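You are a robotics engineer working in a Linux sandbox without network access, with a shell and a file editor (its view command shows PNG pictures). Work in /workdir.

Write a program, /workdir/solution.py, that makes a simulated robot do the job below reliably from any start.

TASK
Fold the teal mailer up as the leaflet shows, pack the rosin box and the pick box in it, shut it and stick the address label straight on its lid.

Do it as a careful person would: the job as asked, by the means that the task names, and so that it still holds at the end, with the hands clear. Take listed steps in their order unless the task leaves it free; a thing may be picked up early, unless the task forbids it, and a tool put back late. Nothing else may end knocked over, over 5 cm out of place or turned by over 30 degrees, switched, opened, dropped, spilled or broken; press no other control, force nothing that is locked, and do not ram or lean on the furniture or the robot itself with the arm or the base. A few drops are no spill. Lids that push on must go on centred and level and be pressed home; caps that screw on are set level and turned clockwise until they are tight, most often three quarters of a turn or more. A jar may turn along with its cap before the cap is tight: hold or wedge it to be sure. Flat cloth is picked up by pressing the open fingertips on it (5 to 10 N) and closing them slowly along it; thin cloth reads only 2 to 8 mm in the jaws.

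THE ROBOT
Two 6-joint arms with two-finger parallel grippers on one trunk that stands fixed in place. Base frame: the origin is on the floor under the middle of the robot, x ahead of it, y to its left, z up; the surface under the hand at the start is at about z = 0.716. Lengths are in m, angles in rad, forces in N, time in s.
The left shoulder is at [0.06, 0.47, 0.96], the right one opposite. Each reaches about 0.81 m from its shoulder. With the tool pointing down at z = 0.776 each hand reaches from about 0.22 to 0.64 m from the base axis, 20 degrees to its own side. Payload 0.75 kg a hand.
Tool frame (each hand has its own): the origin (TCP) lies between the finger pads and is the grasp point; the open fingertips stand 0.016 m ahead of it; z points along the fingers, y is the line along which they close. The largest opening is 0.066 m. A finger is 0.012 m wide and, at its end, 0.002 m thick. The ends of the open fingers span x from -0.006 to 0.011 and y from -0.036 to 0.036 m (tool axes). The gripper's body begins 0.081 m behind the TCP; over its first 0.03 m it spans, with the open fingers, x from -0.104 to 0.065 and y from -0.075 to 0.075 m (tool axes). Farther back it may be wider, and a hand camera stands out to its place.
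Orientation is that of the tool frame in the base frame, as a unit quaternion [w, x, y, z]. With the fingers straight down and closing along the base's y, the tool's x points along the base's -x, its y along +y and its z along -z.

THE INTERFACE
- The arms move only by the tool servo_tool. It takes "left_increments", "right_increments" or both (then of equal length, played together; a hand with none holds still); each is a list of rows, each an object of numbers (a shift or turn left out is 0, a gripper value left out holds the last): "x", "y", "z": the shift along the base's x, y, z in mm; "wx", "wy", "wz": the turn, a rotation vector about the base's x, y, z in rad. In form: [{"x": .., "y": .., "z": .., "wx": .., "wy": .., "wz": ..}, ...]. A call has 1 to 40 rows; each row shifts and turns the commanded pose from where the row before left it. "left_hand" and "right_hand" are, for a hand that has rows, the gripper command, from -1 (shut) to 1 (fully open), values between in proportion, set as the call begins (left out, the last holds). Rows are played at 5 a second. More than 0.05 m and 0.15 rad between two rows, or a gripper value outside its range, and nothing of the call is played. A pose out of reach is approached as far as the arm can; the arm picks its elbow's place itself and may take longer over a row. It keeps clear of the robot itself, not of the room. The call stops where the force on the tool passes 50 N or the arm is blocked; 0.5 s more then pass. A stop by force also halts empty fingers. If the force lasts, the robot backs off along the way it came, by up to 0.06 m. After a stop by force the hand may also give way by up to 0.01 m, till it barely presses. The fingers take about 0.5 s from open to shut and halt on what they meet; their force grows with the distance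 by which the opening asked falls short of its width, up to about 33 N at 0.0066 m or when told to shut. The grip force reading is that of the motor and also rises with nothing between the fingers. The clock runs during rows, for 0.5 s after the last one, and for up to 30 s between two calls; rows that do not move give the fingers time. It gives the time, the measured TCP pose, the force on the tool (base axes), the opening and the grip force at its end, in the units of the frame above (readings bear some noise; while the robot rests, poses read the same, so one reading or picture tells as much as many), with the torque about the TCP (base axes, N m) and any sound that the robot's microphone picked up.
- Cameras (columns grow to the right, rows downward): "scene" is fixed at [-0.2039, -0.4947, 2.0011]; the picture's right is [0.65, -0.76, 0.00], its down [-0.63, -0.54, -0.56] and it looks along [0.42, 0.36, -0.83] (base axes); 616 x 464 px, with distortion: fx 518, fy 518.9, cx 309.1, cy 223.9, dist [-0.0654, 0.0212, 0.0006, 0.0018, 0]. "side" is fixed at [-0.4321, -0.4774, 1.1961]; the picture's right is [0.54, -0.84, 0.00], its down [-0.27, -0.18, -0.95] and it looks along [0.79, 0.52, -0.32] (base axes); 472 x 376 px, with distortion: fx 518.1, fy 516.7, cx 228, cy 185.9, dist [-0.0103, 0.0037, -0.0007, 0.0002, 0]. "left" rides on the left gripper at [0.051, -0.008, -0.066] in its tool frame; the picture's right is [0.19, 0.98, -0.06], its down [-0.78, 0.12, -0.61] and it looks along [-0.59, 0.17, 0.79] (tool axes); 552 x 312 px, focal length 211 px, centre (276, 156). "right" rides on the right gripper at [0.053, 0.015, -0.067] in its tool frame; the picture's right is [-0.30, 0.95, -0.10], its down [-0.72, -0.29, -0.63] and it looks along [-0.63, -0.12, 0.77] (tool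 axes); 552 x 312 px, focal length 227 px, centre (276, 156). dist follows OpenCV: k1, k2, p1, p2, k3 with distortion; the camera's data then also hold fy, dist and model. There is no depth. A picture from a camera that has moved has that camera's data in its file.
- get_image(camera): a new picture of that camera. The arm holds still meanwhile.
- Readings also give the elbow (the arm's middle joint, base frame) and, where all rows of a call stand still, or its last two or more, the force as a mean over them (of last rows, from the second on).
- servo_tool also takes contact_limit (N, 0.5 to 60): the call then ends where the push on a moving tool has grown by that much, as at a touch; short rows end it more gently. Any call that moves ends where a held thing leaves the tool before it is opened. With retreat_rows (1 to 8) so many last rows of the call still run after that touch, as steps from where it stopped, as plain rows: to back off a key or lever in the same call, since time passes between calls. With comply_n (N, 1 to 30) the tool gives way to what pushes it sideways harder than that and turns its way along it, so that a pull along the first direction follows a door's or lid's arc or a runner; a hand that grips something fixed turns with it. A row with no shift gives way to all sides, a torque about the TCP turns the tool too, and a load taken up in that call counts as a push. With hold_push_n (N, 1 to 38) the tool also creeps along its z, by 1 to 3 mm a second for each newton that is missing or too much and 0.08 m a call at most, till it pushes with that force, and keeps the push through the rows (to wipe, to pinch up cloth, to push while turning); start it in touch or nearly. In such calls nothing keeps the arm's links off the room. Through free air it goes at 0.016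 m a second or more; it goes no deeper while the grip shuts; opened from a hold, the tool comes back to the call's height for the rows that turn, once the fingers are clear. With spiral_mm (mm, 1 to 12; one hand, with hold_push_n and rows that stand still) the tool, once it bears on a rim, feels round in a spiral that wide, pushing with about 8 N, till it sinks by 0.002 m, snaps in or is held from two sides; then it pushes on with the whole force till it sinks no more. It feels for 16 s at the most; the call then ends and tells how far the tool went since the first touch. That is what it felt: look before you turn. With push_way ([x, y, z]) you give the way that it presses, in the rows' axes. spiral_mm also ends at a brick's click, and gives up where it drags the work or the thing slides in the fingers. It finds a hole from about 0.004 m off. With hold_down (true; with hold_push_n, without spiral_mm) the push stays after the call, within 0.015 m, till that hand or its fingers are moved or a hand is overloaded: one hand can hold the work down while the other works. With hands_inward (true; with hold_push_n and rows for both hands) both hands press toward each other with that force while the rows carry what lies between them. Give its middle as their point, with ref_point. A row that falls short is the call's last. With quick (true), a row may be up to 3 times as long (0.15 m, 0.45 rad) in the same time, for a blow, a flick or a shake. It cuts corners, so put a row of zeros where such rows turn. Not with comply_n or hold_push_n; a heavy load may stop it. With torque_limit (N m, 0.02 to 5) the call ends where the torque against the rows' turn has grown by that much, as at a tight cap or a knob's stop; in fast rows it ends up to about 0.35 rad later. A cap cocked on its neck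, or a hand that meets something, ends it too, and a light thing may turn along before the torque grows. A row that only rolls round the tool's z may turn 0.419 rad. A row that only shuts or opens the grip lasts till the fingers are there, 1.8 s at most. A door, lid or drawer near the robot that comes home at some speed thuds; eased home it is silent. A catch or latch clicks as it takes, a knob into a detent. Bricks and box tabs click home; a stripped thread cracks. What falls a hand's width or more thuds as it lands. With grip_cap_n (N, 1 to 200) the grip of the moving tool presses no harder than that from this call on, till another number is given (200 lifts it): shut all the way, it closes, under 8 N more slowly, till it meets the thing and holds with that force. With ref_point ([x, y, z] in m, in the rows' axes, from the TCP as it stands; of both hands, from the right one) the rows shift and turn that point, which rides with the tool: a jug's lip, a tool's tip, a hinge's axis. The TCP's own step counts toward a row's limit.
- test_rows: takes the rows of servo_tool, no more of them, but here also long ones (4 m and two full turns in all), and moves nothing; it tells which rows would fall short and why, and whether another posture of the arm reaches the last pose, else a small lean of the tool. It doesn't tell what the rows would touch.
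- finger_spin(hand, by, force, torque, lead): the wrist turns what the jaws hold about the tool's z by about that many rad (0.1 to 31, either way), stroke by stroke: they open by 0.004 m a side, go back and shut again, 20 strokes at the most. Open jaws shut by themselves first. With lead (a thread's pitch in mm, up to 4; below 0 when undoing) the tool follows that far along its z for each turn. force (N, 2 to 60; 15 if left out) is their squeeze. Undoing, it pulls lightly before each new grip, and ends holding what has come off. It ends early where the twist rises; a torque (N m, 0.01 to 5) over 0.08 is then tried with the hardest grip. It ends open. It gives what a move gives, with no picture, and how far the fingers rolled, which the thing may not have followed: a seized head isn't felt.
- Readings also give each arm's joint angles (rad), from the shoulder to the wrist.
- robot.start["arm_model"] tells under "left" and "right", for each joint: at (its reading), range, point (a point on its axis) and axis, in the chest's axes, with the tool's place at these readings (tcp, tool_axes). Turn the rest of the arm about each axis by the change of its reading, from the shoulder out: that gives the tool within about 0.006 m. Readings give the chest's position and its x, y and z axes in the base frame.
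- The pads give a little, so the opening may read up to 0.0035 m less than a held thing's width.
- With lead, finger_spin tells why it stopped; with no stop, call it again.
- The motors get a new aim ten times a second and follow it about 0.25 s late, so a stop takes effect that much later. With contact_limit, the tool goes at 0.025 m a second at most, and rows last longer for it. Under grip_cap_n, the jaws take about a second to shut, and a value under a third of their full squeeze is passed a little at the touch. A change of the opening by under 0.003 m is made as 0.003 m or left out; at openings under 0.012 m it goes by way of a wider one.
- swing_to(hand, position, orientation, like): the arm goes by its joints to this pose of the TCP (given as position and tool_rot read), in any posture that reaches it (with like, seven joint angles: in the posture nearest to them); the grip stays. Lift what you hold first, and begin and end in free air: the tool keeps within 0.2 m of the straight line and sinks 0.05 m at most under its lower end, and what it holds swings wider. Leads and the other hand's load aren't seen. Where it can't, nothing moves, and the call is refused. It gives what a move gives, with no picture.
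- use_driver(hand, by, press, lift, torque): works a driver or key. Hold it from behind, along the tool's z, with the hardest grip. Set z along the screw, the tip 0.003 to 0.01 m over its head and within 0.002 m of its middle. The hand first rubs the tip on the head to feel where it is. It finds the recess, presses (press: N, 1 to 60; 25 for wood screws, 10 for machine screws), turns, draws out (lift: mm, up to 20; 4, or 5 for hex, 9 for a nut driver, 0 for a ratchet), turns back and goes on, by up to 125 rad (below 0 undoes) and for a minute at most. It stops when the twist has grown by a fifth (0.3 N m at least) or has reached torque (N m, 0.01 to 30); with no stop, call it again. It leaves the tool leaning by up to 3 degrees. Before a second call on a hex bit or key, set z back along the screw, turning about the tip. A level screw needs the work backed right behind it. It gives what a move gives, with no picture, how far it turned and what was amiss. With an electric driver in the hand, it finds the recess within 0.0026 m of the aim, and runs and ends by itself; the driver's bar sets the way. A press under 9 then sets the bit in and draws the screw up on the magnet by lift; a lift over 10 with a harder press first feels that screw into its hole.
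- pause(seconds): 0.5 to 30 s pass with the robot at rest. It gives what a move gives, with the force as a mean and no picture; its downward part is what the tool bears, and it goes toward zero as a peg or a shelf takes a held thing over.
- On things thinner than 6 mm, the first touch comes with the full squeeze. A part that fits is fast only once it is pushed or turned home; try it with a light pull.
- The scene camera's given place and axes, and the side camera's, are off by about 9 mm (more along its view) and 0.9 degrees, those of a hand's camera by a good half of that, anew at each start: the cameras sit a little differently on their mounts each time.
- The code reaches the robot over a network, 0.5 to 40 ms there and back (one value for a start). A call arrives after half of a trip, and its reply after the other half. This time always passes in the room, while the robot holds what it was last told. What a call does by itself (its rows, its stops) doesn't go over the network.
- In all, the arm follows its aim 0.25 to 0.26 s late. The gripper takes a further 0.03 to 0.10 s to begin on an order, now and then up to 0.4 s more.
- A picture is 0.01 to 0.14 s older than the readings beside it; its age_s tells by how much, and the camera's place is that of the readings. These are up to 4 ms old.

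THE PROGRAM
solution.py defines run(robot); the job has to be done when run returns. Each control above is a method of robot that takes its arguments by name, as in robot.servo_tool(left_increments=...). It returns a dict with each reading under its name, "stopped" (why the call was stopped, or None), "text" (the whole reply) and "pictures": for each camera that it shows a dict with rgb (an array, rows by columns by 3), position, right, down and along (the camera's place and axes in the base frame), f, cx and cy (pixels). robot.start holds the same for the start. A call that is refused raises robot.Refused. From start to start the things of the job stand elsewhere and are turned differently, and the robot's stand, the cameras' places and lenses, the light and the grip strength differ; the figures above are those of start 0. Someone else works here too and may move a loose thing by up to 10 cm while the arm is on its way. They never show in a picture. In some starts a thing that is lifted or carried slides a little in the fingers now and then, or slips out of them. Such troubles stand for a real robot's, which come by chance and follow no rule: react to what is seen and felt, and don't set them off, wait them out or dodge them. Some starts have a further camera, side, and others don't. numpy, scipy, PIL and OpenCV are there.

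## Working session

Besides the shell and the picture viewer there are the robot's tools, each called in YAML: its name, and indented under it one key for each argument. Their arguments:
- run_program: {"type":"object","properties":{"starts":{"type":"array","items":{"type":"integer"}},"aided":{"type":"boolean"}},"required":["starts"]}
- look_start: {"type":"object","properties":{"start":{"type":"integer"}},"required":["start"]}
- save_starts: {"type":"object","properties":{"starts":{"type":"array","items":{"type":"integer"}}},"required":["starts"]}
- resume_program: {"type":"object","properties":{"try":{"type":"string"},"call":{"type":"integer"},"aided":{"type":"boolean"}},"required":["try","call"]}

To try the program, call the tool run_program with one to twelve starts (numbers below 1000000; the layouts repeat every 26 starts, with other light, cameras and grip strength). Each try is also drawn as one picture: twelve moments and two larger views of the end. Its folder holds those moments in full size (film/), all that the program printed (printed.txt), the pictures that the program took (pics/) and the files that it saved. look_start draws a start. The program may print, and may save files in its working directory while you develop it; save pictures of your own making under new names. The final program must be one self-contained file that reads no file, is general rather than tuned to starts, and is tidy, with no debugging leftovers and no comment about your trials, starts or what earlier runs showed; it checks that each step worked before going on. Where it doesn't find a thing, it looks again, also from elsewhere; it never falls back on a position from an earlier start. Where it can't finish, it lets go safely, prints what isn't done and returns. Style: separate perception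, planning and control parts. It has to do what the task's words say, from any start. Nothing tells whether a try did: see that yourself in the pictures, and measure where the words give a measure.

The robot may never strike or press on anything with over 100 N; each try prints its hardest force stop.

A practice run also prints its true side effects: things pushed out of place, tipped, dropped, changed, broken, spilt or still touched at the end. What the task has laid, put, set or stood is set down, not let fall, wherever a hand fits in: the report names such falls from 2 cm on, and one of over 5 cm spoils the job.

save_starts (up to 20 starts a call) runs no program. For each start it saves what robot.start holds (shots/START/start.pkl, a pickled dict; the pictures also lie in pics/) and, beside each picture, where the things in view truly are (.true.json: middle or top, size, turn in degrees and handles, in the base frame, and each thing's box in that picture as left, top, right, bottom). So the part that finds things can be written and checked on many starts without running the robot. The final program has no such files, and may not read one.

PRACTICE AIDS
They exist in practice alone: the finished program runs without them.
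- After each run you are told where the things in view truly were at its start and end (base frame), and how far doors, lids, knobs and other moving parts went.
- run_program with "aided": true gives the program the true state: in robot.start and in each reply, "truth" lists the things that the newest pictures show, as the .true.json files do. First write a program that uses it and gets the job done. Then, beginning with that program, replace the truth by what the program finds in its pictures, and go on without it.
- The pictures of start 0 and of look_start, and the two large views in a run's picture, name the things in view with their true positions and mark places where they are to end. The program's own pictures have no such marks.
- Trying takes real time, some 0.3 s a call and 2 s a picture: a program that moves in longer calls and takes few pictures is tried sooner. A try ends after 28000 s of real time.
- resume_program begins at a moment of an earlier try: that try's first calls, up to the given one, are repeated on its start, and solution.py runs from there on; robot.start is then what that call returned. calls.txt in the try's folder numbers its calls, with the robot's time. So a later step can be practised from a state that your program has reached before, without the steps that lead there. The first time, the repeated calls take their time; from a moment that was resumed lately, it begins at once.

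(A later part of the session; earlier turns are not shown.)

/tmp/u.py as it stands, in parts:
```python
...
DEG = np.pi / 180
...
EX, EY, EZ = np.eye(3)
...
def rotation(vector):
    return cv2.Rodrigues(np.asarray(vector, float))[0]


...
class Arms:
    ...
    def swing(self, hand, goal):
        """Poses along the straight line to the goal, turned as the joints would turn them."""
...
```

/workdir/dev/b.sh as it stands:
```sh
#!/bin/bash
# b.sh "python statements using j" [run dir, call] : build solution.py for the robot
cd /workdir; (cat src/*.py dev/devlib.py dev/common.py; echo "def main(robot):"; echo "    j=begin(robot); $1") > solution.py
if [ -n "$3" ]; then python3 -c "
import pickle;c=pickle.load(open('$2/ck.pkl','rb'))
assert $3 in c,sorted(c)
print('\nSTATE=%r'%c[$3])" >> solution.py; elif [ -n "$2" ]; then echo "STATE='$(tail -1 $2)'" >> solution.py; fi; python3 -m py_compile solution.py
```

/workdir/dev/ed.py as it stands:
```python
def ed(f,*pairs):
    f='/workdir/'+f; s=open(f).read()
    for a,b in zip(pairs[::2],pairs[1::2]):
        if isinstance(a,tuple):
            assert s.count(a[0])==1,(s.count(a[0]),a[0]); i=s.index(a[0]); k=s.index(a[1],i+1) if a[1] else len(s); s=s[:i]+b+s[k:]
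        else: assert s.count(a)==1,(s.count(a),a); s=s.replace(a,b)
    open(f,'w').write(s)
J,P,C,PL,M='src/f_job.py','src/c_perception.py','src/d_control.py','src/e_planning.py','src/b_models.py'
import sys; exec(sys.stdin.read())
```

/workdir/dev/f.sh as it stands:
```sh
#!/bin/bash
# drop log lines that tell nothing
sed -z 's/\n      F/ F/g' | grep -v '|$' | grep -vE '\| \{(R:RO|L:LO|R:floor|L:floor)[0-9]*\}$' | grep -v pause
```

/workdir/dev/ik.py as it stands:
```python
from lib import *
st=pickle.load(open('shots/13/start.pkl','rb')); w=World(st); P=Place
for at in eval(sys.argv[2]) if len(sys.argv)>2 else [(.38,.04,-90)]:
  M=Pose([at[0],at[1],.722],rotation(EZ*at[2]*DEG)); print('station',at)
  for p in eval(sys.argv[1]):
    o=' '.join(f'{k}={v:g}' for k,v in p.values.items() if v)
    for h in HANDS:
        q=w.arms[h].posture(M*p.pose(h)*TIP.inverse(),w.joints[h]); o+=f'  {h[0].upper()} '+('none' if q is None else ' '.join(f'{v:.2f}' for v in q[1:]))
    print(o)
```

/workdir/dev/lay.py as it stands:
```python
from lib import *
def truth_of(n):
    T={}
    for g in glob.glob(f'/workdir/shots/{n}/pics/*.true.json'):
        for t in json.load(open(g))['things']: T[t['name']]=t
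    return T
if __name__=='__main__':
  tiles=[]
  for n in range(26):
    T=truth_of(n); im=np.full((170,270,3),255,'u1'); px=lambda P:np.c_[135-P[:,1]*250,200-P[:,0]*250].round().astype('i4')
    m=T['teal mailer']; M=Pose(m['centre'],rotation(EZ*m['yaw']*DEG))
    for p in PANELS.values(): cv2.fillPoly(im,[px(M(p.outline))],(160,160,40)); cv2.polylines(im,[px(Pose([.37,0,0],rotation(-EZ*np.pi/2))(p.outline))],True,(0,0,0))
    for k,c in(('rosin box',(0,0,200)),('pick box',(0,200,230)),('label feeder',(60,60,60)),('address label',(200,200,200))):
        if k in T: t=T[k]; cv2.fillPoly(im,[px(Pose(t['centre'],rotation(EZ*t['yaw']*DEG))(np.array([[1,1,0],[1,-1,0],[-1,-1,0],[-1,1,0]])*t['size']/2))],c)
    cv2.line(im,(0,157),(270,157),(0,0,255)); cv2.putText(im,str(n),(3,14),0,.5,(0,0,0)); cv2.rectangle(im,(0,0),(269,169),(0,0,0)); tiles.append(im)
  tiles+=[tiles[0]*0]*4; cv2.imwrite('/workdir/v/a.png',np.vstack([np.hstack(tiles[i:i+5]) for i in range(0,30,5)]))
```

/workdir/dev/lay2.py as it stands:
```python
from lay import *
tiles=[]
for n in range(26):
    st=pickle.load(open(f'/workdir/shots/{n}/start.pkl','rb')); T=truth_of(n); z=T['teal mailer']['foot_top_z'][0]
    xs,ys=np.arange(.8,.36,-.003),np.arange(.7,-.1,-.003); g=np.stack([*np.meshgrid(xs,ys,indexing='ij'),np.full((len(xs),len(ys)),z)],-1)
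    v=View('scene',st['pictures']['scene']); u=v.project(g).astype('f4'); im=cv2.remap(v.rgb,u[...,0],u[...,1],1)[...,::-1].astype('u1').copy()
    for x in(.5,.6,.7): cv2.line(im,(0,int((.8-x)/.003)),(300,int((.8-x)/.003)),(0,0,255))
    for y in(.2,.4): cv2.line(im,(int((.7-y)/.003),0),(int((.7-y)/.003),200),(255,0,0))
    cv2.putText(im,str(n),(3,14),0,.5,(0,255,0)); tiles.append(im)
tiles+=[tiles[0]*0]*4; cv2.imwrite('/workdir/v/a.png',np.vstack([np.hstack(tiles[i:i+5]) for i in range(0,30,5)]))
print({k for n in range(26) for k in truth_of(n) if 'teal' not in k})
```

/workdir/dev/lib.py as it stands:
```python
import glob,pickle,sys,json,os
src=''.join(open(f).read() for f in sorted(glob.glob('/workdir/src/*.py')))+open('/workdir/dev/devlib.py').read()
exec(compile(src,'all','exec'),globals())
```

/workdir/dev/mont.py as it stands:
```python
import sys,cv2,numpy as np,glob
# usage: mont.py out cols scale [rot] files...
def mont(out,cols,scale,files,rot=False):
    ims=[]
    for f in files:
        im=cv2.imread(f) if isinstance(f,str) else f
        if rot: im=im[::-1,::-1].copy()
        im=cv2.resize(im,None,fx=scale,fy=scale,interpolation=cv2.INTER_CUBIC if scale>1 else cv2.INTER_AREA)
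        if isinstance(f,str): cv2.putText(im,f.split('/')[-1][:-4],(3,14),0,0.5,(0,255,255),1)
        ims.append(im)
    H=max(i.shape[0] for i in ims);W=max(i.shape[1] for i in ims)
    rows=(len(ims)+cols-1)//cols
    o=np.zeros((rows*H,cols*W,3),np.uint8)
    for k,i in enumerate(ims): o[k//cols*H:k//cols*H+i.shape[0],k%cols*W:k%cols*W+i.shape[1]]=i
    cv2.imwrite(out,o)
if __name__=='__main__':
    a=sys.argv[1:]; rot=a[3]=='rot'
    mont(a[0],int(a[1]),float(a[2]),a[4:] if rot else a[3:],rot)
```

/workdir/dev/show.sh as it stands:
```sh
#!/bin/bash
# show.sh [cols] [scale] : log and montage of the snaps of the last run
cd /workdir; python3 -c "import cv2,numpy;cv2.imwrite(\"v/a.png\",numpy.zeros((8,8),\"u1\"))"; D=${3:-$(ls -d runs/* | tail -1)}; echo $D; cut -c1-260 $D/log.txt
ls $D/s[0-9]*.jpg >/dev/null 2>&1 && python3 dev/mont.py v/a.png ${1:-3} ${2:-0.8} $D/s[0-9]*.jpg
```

View /workdir/v/a.png

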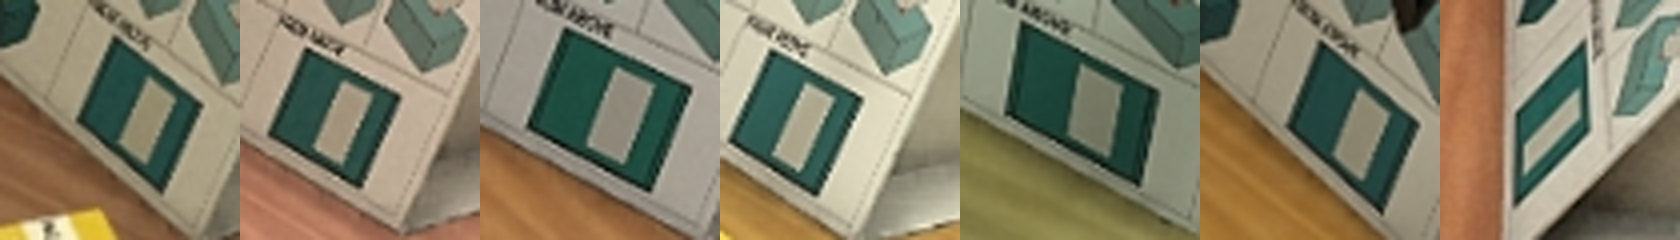

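```bash
cd /workdir && python3 dev/ed.py <<'E'
ed(PL,"toward the front by fore. The point","toward the front by fore, and swings round toward the front by swing. The point",
"twist=0.0, aside=0.0, press","twist=0.0, aside=0.0, swing=0.0, press","twist=twist, aside=aside,","twist=twist, aside=aside, swing=swing,",
"twist, aside, *_ =","twist, aside, swing, *_ =","turn = rotation(EX * fore * DEG) @","turn = rotation(-EZ * swing * DEG) @ rotation(EX * fore * DEG) @")
E
(cd dev; cd ..; python3 dev/ik.py "[Place(18,-35,75,out=75,twist=t,swing=s) for t in (90,-90) for s in (0,15,45)]" "[(.334,-.361,-89),(.273,-.479,-59),(.234,-.382,-88)]" | sed 's/  L.*  R/ R/')
dev/b.sh "
    L=SPY.T['address label']; F=Pose(np.add(L['centre'],[.002,0,0]),rotation(EZ*L['yaw']*DEG)); h='right'; A=j.arms
    G=Place(18,-35,0,out=75,twist=90,swing=18); P=lambda *ps:[F*p.pose(h) for p in ps]
    def sn(*c): snap(*c); SPY.p('    ',SPY.T['address label'],A.reading['right_contact_force'])
    A.move({h:P(Place(70,-50,90,out=50))},free=True)
    A.move({h:A.swing(h,P(G.moved(x=50,y=-16,z=70))[0])},free=True,grip={h:.02})
    A.reach({h:P(G.moved(x=30,y=-10,z=3))}); sn(h)
    A.reach({h:P(G)}); sn(h); A.grip(h,0); sn(h,'scene')
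    for y,z in ((2,15),(8,35),(20,60),(20,90)): A.move({h:P(G.moved(y=y,z=z))},speed=.03); sn(h,'scene')" runs/053_start9 325
```

```text
station (0.334, -0.361, -89)
x=18 y=-35 z=75 out=75 twist=90 R 0.70 2.33 1.08 1.36 -1.47
x=18 y=-35 z=75 out=75 twist=90 swing=15 R 0.69 2.50 1.30 1.29 -1.62
x=18 y=-35 z=75 out=75 twist=90 swing=45 R 0.85 2.81 1.87 1.44 -2.09
x=18 y=-35 z=75 out=75 twist=-90 R 0.70 2.35 1.08 1.35 1.66
x=18 y=-35 z=75 out=75 twist=-90 swing=15 R 0.70 2.52 1.30 1.29 1.50
x=18 y=-35 z=75 out=75 twist=-90 swing=45 R 0.87 2.83 1.89 1.46 1.02
station (0.273, -0.479, -59)
x=18 y=-35 z=75 out=75 twist=90 R 0.79 1.95 0.39 1.68 -1.42
x=18 y=-35 z=75 out=75 twist=90 swing=15 R 0.76 2.04 0.51 1.60 -1.40
x=18 y=-35 z=75 out=75 twist=90 swing=45 R 0.71 2.29 0.75 1.42 -1.47
x=18 y=-35 z=75 out=75 twist=-90 R 0.79 1.96 0.38 1.68 1.72
x=18 y=-35 z=75 out=75 twist=-90 swing=15 R 0.76 2.05 0.50 1.60 1.73
x=18 y=-35 z=75 out=75 twist=-90 swing=45 R 0.70 2.30 0.74 1.41 1.67
station (0.234, -0.382, -88)
x=18 y=-35 z=75 out=75 twist=90 R 0.70 2.56 0.81 1.23 -1.66
x=18 y=-35 z=75 out=75 twist=90 swing=15 R 0.74 2.68 0.92 1.13 -1.79
x=18 y=-35 z=75 out=75 twist=90 swing=45 R 0.97 2.88 1.06 0.85 -2.20
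x=18 y=-35 z=75 out=75 twist=-90 R 0.70 2.57 0.80 1.22 1.47
x=18 y=-35 z=75 out=75 twist=-90 swing=15 R 0.74 2.69 0.90 1.12 1.33
x=18 y=-35 z=75 out=75 twist=-90 swing=45 R 2.29 2.89 -1.40 2.46 -2.71
```

resume_program:
  try: "053_start9"
  call: 325
  aided: true

```text
start 9: the program ran to its end; ended at 720 s after 21 calls; force stops 0; side effects: kit label is still touched; picture: runs/054_start9/film.png
truly, at the start (base frame, m): teal mailer middle [0.273, -0.071, 0.731], turned -81.0 degrees; rosin box middle [0.26, 0.251, 0.741], turned -62.0 degrees; teal mailer inside top [0.277, -0.071, 0.733], turned -81.0 degrees; pick box middle [0.383, 0.3, 0.739], turned 56.0 degrees; address label middle [0.334, -0.361, 0.805], turned -89.0 degrees; teal mailer left inner wall middle [0.242, 0.12, 0.731], turned to 0.0 degrees (shut 90.0, open 0.0); teal mailer left back ear middle [0.338, 0.054, 0.731], turned to 0.0 degrees (shut 90.0, open 0.0); teal mailer left wall top middle [0.248, 0.086, 0.731], turned to 0.0 degrees (shut 90.0, open 0.0); teal mailer left outer wall middle [0.253, 0.052, 0.731], turned to -0.0 degrees (shut 90.0, open 0.0); teal mailer left lid wing middle [0.424, 0.059, 0.731], turned to 0.0 degrees (shut 90.0, open 0.0); teal mailer right outer wall middle [0.292, -0.195, 0.731], turned to -0.0 degrees (shut 90.0, open 0.0); teal mailer right back ear middle [0.374, -0.17, 0.731], turned to 0.0 degrees (shut 90.0, open 0.0); teal mailer right wall top middle [0.298, -0.229, 0.731], turned to 0.0 degrees (shut 90.0, open 0.0); teal mailer right inner wall middle [0.303, -0.263, 0.731], turned to 0.0 degrees (shut 90.0, open 0.0); teal mailer right front ear middle [0.208, -0.197, 0.731], turned to -0.0 degrees (shut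 90.0, open 0.0); teal mailer back wall middle [0.357, -0.058, 0.731], turned to -0.0 degrees (shut 90.0, open 0.0)
truly, at the end (base frame, m): teal mailer middle [0.388, -0.007, 0.731], turned -86.0 degrees; rosin box middle [0.26, 0.251, 0.741], turned -62.0 degrees; teal mailer inside top [0.392, -0.007, 0.733], turned -86.0 degrees; pick box middle [0.383, 0.3, 0.739], turned 56.0 degrees; address label middle [0.354, -0.363, 0.882], turned -87.0 degrees; label feeder middle [0.374, -0.36, 0.767], turned -89.0 degrees; teal mailer left wall top middle [0.381, 0.083, 0.794], turned to 94.2 degrees (shut 90.0, open 0.0); teal mailer left outer wall middle [0.381, 0.086, 0.763], turned to 89.6 degrees (shut 90.0, open 0.0); teal mailer left lid wing middle [0.383, 0.074, 0.769], turned to 91.7 degrees (shut 90.0, open 0.0); teal mailer left inner wall middle [0.381, 0.079, 0.763], turned to 85.1 degrees (shut 90.0, open 0.0); teal mailer lid middle [0.388, -0.007, 0.792], turned to 91.0 degrees (shut 90.0, open 0.0); teal mailer tuck flap middle [0.337, -0.011, 0.762], turned to 90.1 degrees (shut 90.0, open 0.0); teal mailer front wall middle [0.334, -0.011, 0.762], turned to 89.2 degrees (shut 90.0, open 0.0); teal mailer back wall middle [0.441, -0.003, 0.763], turned to 91.2 degrees (shut 90.0, open 0.0); teal mailer right wall top middle [0.394, -0.097, 0.794], turned to 93.2 degrees (shut 90.0, open 0.0); teal mailer right outer wall middle [0.395, -0.1, 0.763], turned to 89.6 degrees (shut 90.0, open 0.0)
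truly, parts that move: teal mailer left inner wall turns from 90 (shut) to 0 (open) degrees: 0 at the start, 0 to 85.1 on the way, 85.1 at the end; teal mailer left back ear turns from 90 (shut) to 0 (open) degrees: 0 at the start, 0 to 0 on the way, 0 at the end; teal mailer left wall top turns from 90 (shut) to 0 (open) degrees: 0 at the start, 0 to 94.2 on the way, 94.2 at the end; teal mailer left outer wall turns from 90 (shut) to 0 (open) degrees: -0 at the start, -0 to 89.6 on the way, 89.6 at the end; teal mailer left lid wing turns from 90 (shut) to 0 (open) degrees: 0 at the start, 0 to 91.7 on the way, 91.7 at the end; teal mailer right outer wall turns from 90 (shut) to 0 (open) degrees: -0 at the start, -0 to 89.6 on the way, 89.6 at the end; teal mailer right back ear turns from 90 (shut) to 0 (open) degrees: 0 at the start, 0 to 0 on the way, 0 at the end; teal mailer right wall top turns from 90 (shut) to 0 (open) degrees: 0 at the start, 0 to 93.2 on the way, 93.2 at the end
```

```bash
cd /workdir && dev/show.sh 4 .75 | dev/f.sh | grep -v snap
```

```text
runs/054_start9
326 R 417,-148,164 w65.9 | front=89 back=91 lid=91 tuck=90 LFE=90? LBE=90? LO=90 LT=94 LI=85 LW=92 RFE=90? RBE=90? RO=90? RT=93 RI=86? RW=92 M388,-7,731/-86
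     {'name': 'address label', 'centre': [0.334, -0.361, 0.805], 'size': [0.06, 0.085, 0.0], 'yaw': -89.0, 'tilt': 0, 'foot_top_z': [0.804, 0.805]} [-1.7, 0.9, 2.4]
     {'name': 'address label', 'centre': [0.334, -0.361, 0.805], 'size': [0.06, 0.085, 0.0], 'yaw': -89.0, 'tilt': 0, 'foot_top_z': [0.804, 0.805]} [1.4, -1.8, 0.5]
     {'name': 'address label', 'centre': [0.334, -0.361, 0.806], 'size': [0.06, 0.085, 0.0], 'yaw': -89.0, 'tilt': 0, 'foot_top_z': [0.804, 0.807]} [0.9, -5.2, 9.9]
     {'name': 'address label', 'centre': [0.335, -0.361, 0.813], 'size': [0.06, 0.085, 0.0], 'yaw': -88.0, 'tilt': 13, 'foot_top_z': [0.805, 0.822]} [1.8, -1.8, -4.9]
     {'name': 'address label', 'centre': [0.341, -0.363, 0.827], 'size': [0.06, 0.085, 0.0], 'yaw': -88.0, 'tilt': 22, 'foot_top_z': [0.812, 0.843]} [1.1, -1.2, -5.4]
     {'name': 'address label', 'centre': [0.354, -0.363, 0.852], 'size': [0.06, 0.085, 0.0], 'yaw': -87.0, 'tilt': 22, 'foot_top_z': [0.836, 0.868]} [-1.0, 0.3, -3.6]
     {'name': 'address label', 'centre': [0.354, -0.363, 0.882], 'size': [0.06, 0.085, 0.0], 'yaw': -87.0, 'tilt': 22, 'foot_top_z': [0.866, 0.897]} [1.9, -0.9, -3.4]
```

View /workdir/v/a.png

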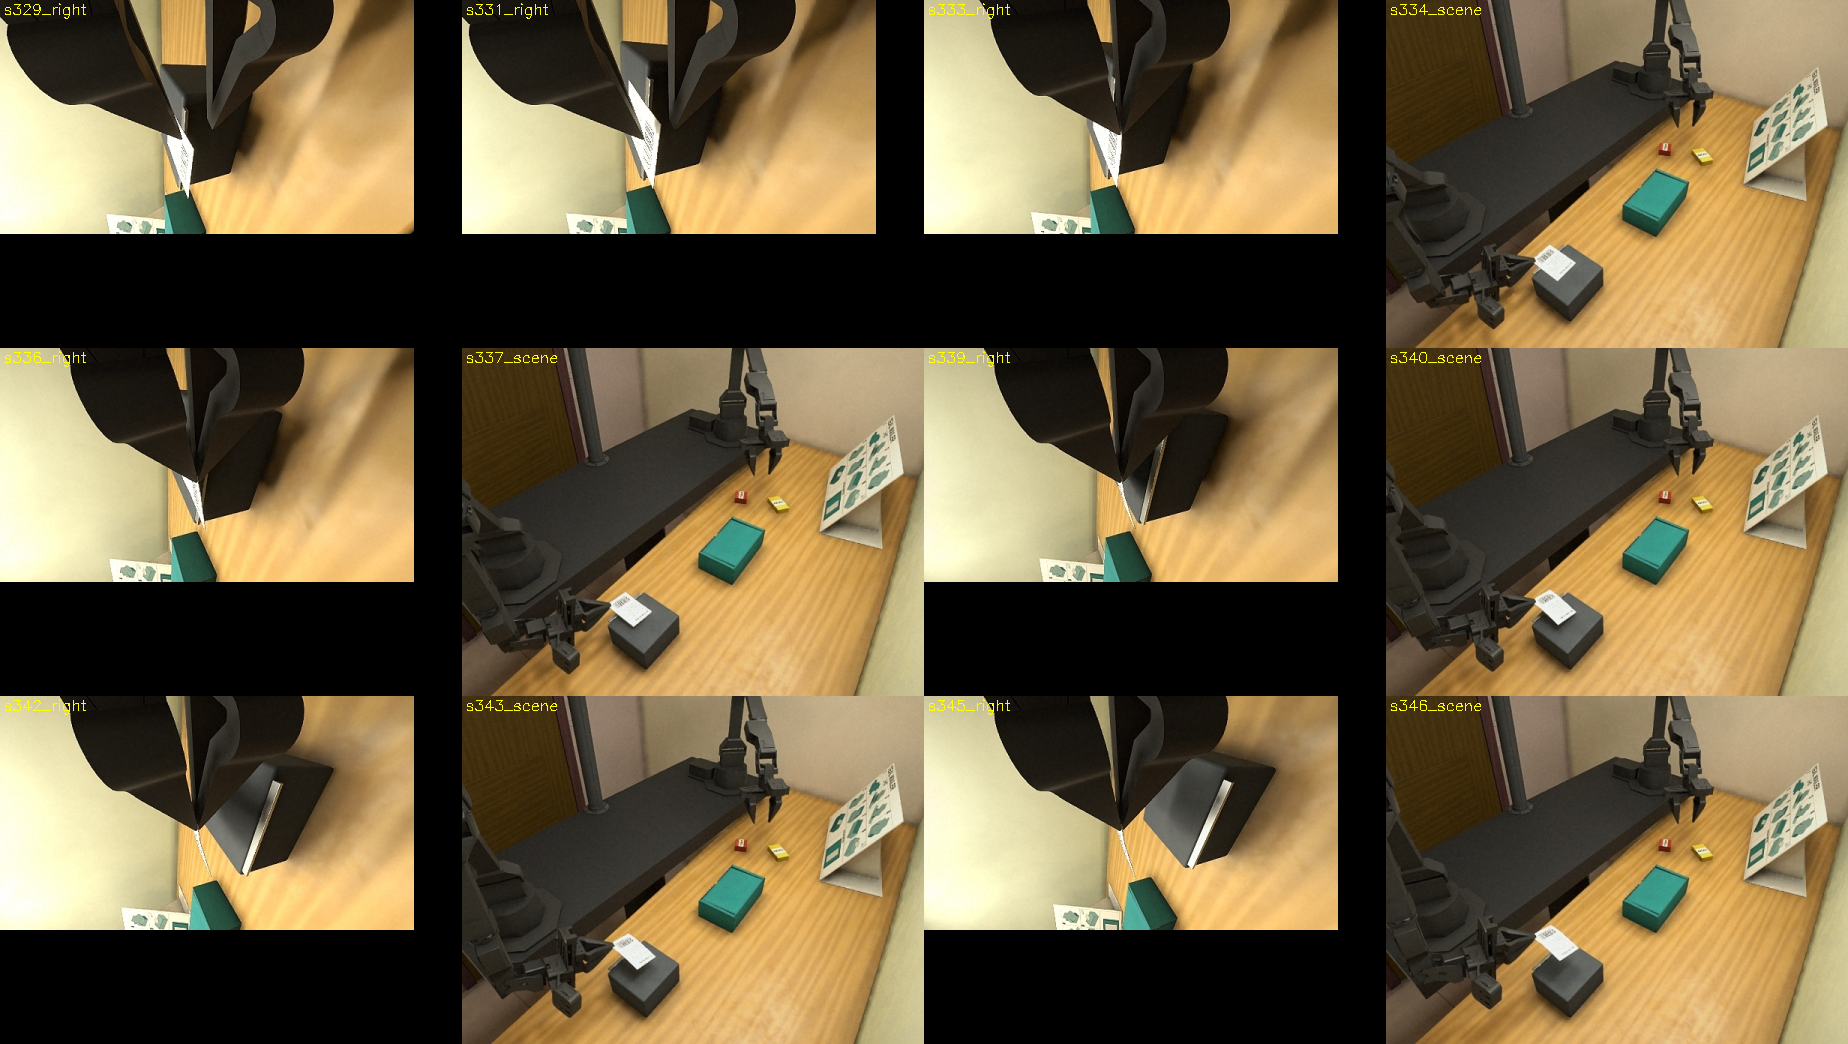

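```bash
cd /workdir; python3 - <<'E'
import cv2,numpy as np,glob
T=[cv2.resize(cv2.imread(g)[290:400,160:290],None,fx=3,fy=3,interpolation=cv2.INTER_CUBIC) for g in sorted(glob.glob('runs/054_start9/pics/*scene.png'))[-5:]]
U=[cv2.resize(cv2.imread(g)[::-1,::-1][100:265,170:365],None,fx=2,fy=2,interpolation=cv2.INTER_CUBIC) for g in sorted(glob.glob('runs/054_start9/pics/*right.png'))[-6:-1]]
cv2.imwrite('v/a.png',np.vstack([np.hstack(T),np.hstack(U)]))
E
grep -n "^3[2-4]" runs/054_start9/log.txt | grep -v snap | cut -c1-80
```

```text
1:326 R 417,-148,164 w65.9 | front=89 back=91 lid=91 tuck=90 LFE=90? LBE=90? LO=
2:327 R 415,-149,144 w20.0 |
3:328 R 396,-142,77 |
6:330 R 368,-129,74 |
9:332 R 367,-129,75 w1.1 |
12:335 R 367,-127,89 w0.0 |
15:338 R 368,-121,110 |
18:341 R 368,-110,134 |
21:344 R 368,-110,164 |
```

View /workdir/v/a.png

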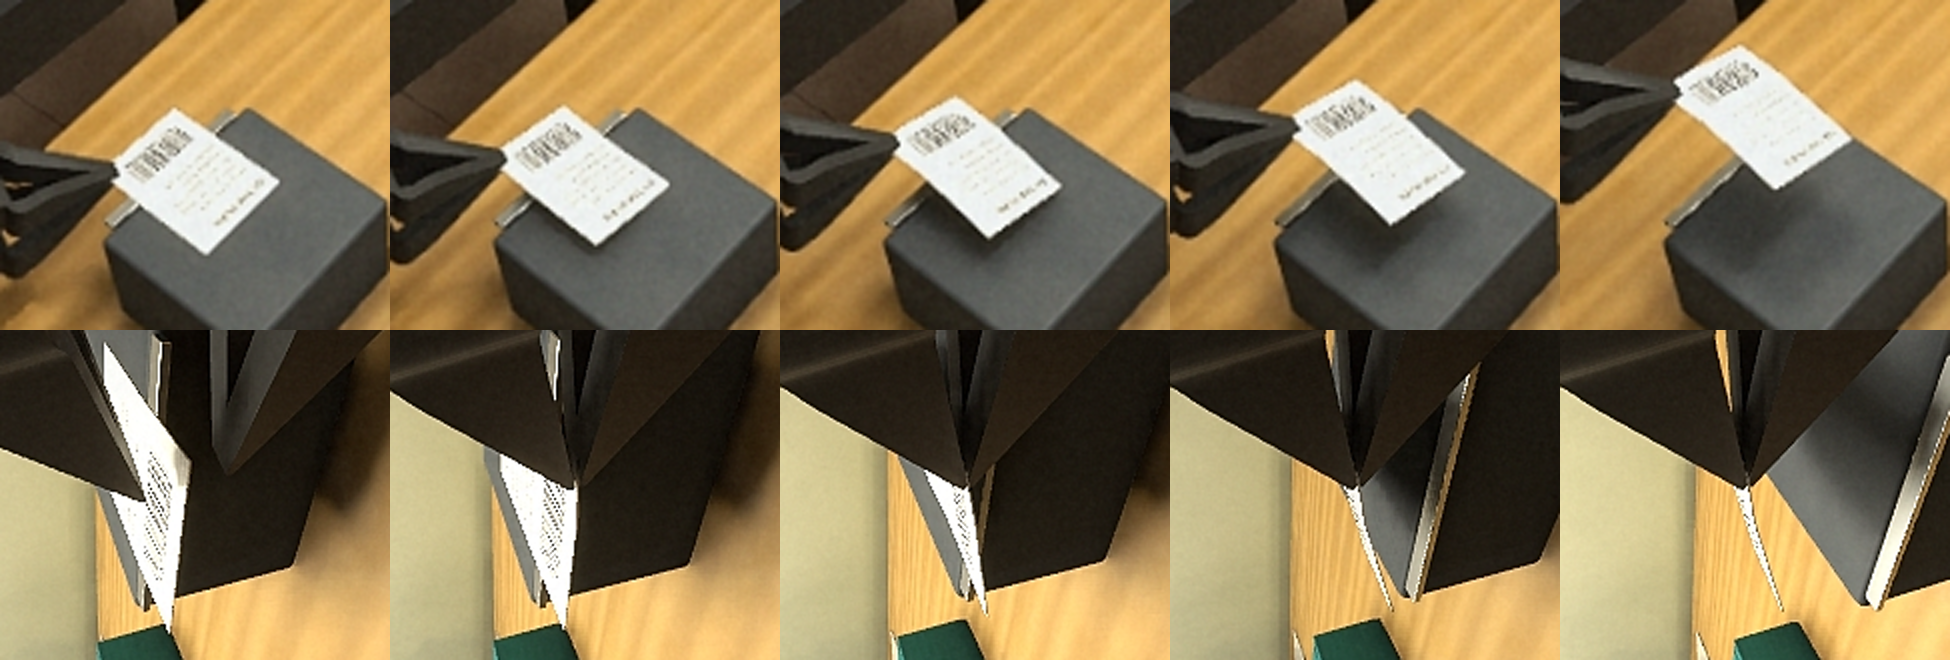

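```bash
cd /workdir && dev/b.sh "
    h='right'; A=j.arms
    G=Place(46,-36,68,out=64,twist=90,swing=18)
    def sn(*c): snap(*c); SPY.p('    ',SPY.T['address label'],SPY.T['teal mailer']['centre'],SPY.T['teal mailer']['yaw'])
    def over(z): s=1.2*(95-np.sqrt(95**2-min(z,36)**2)); return G.moved(x=-.6*s,y=.8*s,z=z)
    D=Place(-8,12,64.5,out=25)
    j.fly('left',D.moved(x=60,z=50),opening=40)
    j.fly(h,over(70)); j.settle(h,over(50)); sn('left')
    j.go(h,over(36),over(25),speed=.03); sn('left')
    j.go(h,over(15),over(8),over(0),speed=.03); sn('left','scene')
    j.settle('left',D.moved(z=12)); j.go('left',D,D.but(press=10),speed=.03); sn('left')
    j.go(h,G.but(aside=-3),opening=6); sn('scene')
    j.go(h,G.but(aside=-3).moved(x=25,y=-10),speed=.02); sn('scene')
    j.go(h,G.moved(x=80,y=-30,z=50)); j.go('left',D,D.moved(z=10),D.moved(x=20,z=40)); sn('left','scene')" runs/054_start9 346
```

```text
(no output)
```

resume_program:
  try: "054_start9"
  call: 346
  aided: true

```text
start 9: the program ran to its end; ended at 742 s after 20 calls; force stops 0; side effects: none; picture: runs/055_start9/film.png
truly, at the start (base frame, m): teal mailer middle [0.273, -0.071, 0.731], turned -81.0 degrees; rosin box middle [0.26, 0.251, 0.741], turned -62.0 degrees; teal mailer inside top [0.277, -0.071, 0.733], turned -81.0 degrees; pick box middle [0.383, 0.3, 0.739], turned 56.0 degrees; address label middle [0.334, -0.361, 0.805], turned -89.0 degrees; teal mailer left inner wall middle [0.242, 0.12, 0.731], turned to 0.0 degrees (shut 90.0, open 0.0); teal mailer left back ear middle [0.338, 0.054, 0.731], turned to 0.0 degrees (shut 90.0, open 0.0); teal mailer left wall top middle [0.248, 0.086, 0.731], turned to 0.0 degrees (shut 90.0, open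 0.0); teal mailer left outer wall middle [0.253, 0.052, 0.731], turned to -0.0 degrees (shut 90.0, open 0.0); teal mailer left lid wing middle [0.424, 0.059, 0.731], turned to 0.0 degrees (shut 90.0, open 0.0); teal mailer right outer wall middle [0.292, -0.195, 0.731], turned to -0.0 degrees (shut 90.0, open 0.0); teal mailer right back ear middle [0.374, -0.17, 0.731], turned to 0.0 degrees (shut 90.0, open 0.0); teal mailer right wall top middle [0.298, -0.229, 0.731], turned to 0.0 degrees (shut 90.0, open 0.0); teal mailer right inner wall middle [0.303, -0.263, 0.731], turned to 0.0 degrees (shut 90.0, open 0.0); teal mailer right front ear middle [0.208, -0.197, 0.731], turned to -0.0 degrees (shut 90.0, open 0.0); teal mailer back wall middle [0.357, -0.058, 0.731], turned to -0.0 degrees (shut 90.0, open 0.0)
truly, at the end (base frame, m): rosin box middle [0.26, 0.251, 0.741], turned -62.0 degrees; pick box middle [0.383, 0.3, 0.739], turned 56.0 degrees; address label middle [0.402, -0.029, 0.794], turned -87.0 degrees; teal mailer lid middle [0.389, -0.006, 0.792], turned to 91.2 degrees (shut 90.0, open 0.0); teal mailer left wall top middle [0.383, 0.084, 0.794], turned to 94.2 degrees (shut 90.0, open 0.0); teal mailer back wall middle [0.442, -0.002, 0.763], turned to 91.2 degrees (shut 90.0, open 0.0); teal mailer right wall top middle [0.395, -0.096, 0.794], turned to 93.2 degrees (shut 90.0, open 0.0); teal mailer left inner wall middle [0.383, 0.081, 0.763], turned to 85.1 degrees (shut 90.0, open 0.0); teal mailer tuck flap middle [0.338, -0.009, 0.762], turned to 89.2 degrees (shut 90.0, open 0.0); teal mailer left outer wall middle [0.383, 0.088, 0.763], turned to 89.6 degrees (shut 90.0, open 0.0); teal mailer front wall middle [0.335, -0.009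, 0.762], turned to 89.2 degrees (shut 90.0, open 0.0); teal mailer right outer wall middle [0.395, -0.099, 0.763], turned to 89.6 degrees (shut 90.0, open 0.0); teal mailer right lid wing middle [0.396, -0.086, 0.769], turned to 92.0 degrees (shut 90.0, open 0.0); teal mailer right inner wall middle [0.395, -0.092, 0.763], turned to 86.1 degrees (shut 90.0, open 0.0); label feeder middle [0.374, -0.36, 0.767], turned -89.0 degrees
truly, parts that move: teal mailer left inner wall turns from 90 (shut) to 0 (open) degrees: 0 at the start, 0 to 85.1 on the way, 85.1 at the end; teal mailer left back ear turns from 90 (shut) to 0 (open) degrees: 0 at the start, 0 to 0 on the way, 0 at the end; teal mailer left wall top turns from 90 (shut) to 0 (open) degrees: 0 at the start, 0 to 94.2 on the way, 94.2 at the end; teal mailer left outer wall turns from 90 (shut) to 0 (open) degrees: -0 at the start, -0 to 89.6 on the way, 89.6 at the end; teal mailer left lid wing turns from 90 (shut) to 0 (open) degrees: 0 at the start, 0 to 91.7 on the way, 91.7 at the end; teal mailer right outer wall turns from 90 (shut) to 0 (open) degrees: -0 at the start, -0 to 89.6 on the way, 89.6 at the end; teal mailer right back ear turns from 90 (shut) to 0 (open) degrees: 0 at the start, 0 to 0 on the way, 0 at the end; teal mailer right wall top turns from 90 (shut) to 0 (open) degrees: 0 at the start, 0 to 93.2 on the way, 93.2 at the end
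```

```bash
cd /workdir && dev/show.sh 3 1 | dev/f.sh | grep -v snap | sed "s/'name': 'address label', //;s/'size': .0.06, 0.085, 0.0., //"
```

```text
runs/055_start9
347 L -53,11,115 w40.5 | front=89 back=91 lid=91 tuck=90 LFE=90? LBE=90? LO=90 LT=94 LI=85 LW=92? RFE=90? RBE=90? RO=90 RT=93 RI=86 RW=92 M388,-7,731/-86?
     {'centre': [0.407, -0.027, 0.831], 'yaw': -83.0, 'tilt': 32, 'foot_top_z': [0.808, 0.853]} [0.388, -0.007, 0.731] -86.0
     {'centre': [0.405, -0.03, 0.812], 'yaw': -84.0, 'tilt': 24, 'foot_top_z': [0.795, 0.828]} [0.388, -0.007, 0.731] -86.0
353 R 45,-34,71 e-1,2,3 | tuck=89
     {'centre': [0.403, -0.029, 0.8], 'yaw': -87.0, 'tilt': 2, 'foot_top_z': [0.794, 0.806]} [0.388, -0.007, 0.731] -86.0
     {'centre': [0.403, -0.029, 0.799], 'yaw': -87.0, 'tilt': 3, 'foot_top_z': [0.793, 0.805]} [0.388, -0.007, 0.731] -86.0
     {'centre': [0.402, -0.029, 0.796], 'yaw': -87.0, 'tilt': 3, 'foot_top_z': [0.793, 0.799]} [0.388, -0.007, 0.731] -86.0
     {'centre': [0.402, -0.029, 0.794], 'yaw': -87.0, 'tilt': 3, 'foot_top_z': [0.792, 0.796]} [0.388, -0.007, 0.731] -86.0
     {'centre': [0.402, -0.029, 0.794], 'yaw': -87.0, 'tilt': 2, 'foot_top_z': [0.793, 0.796]} [0.388, -0.007, 0.731] -86.0
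```

View /workdir/v/a.png

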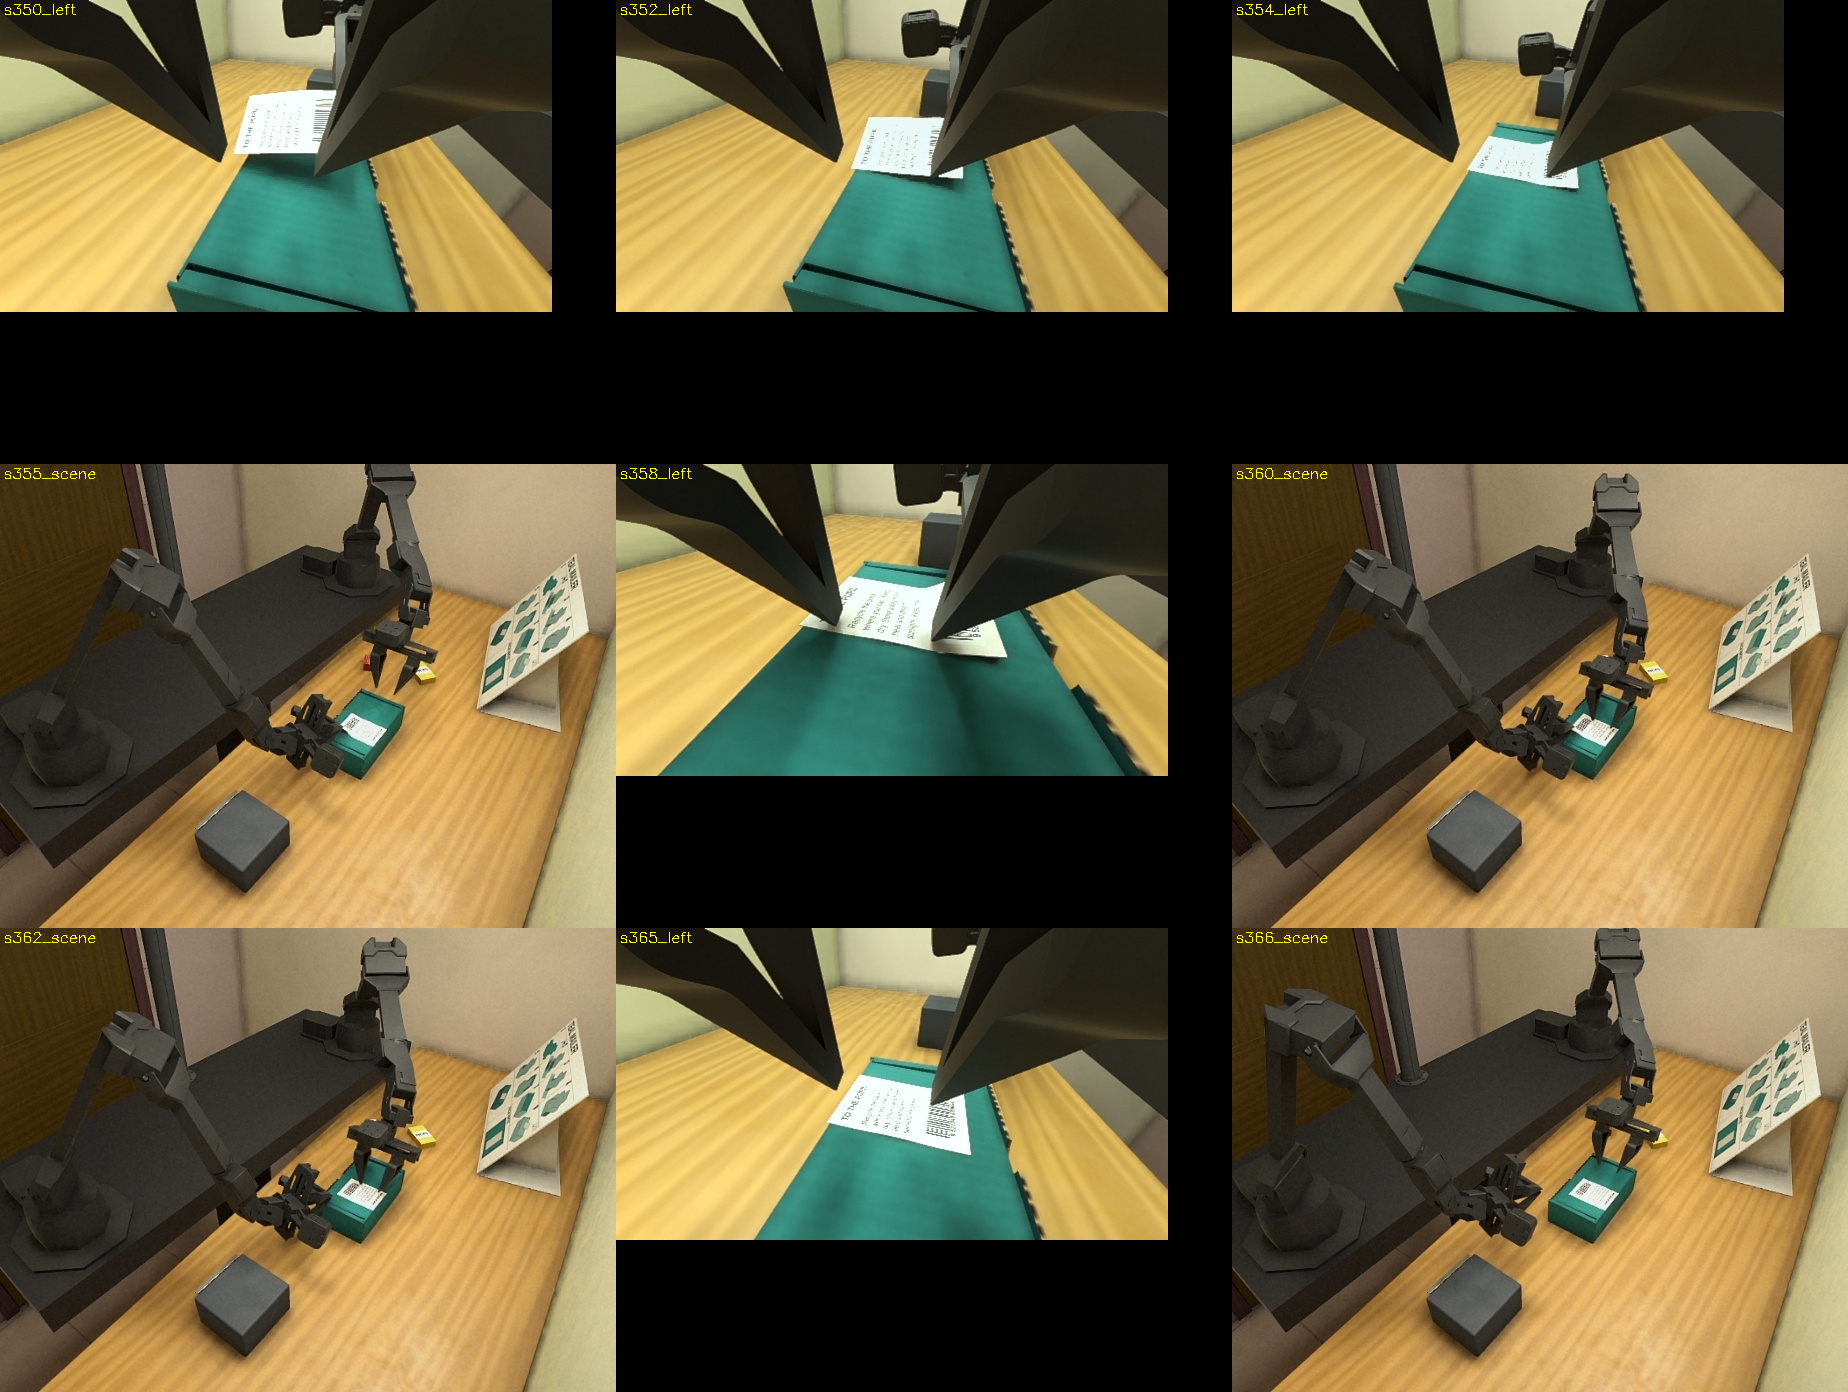

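```bash
cd /workdir; cd dev && python3 lay2.py
```

```text
{'pick box', 'mailer leaflet', 'label feeder', 'address label', 'rosin box'}
```

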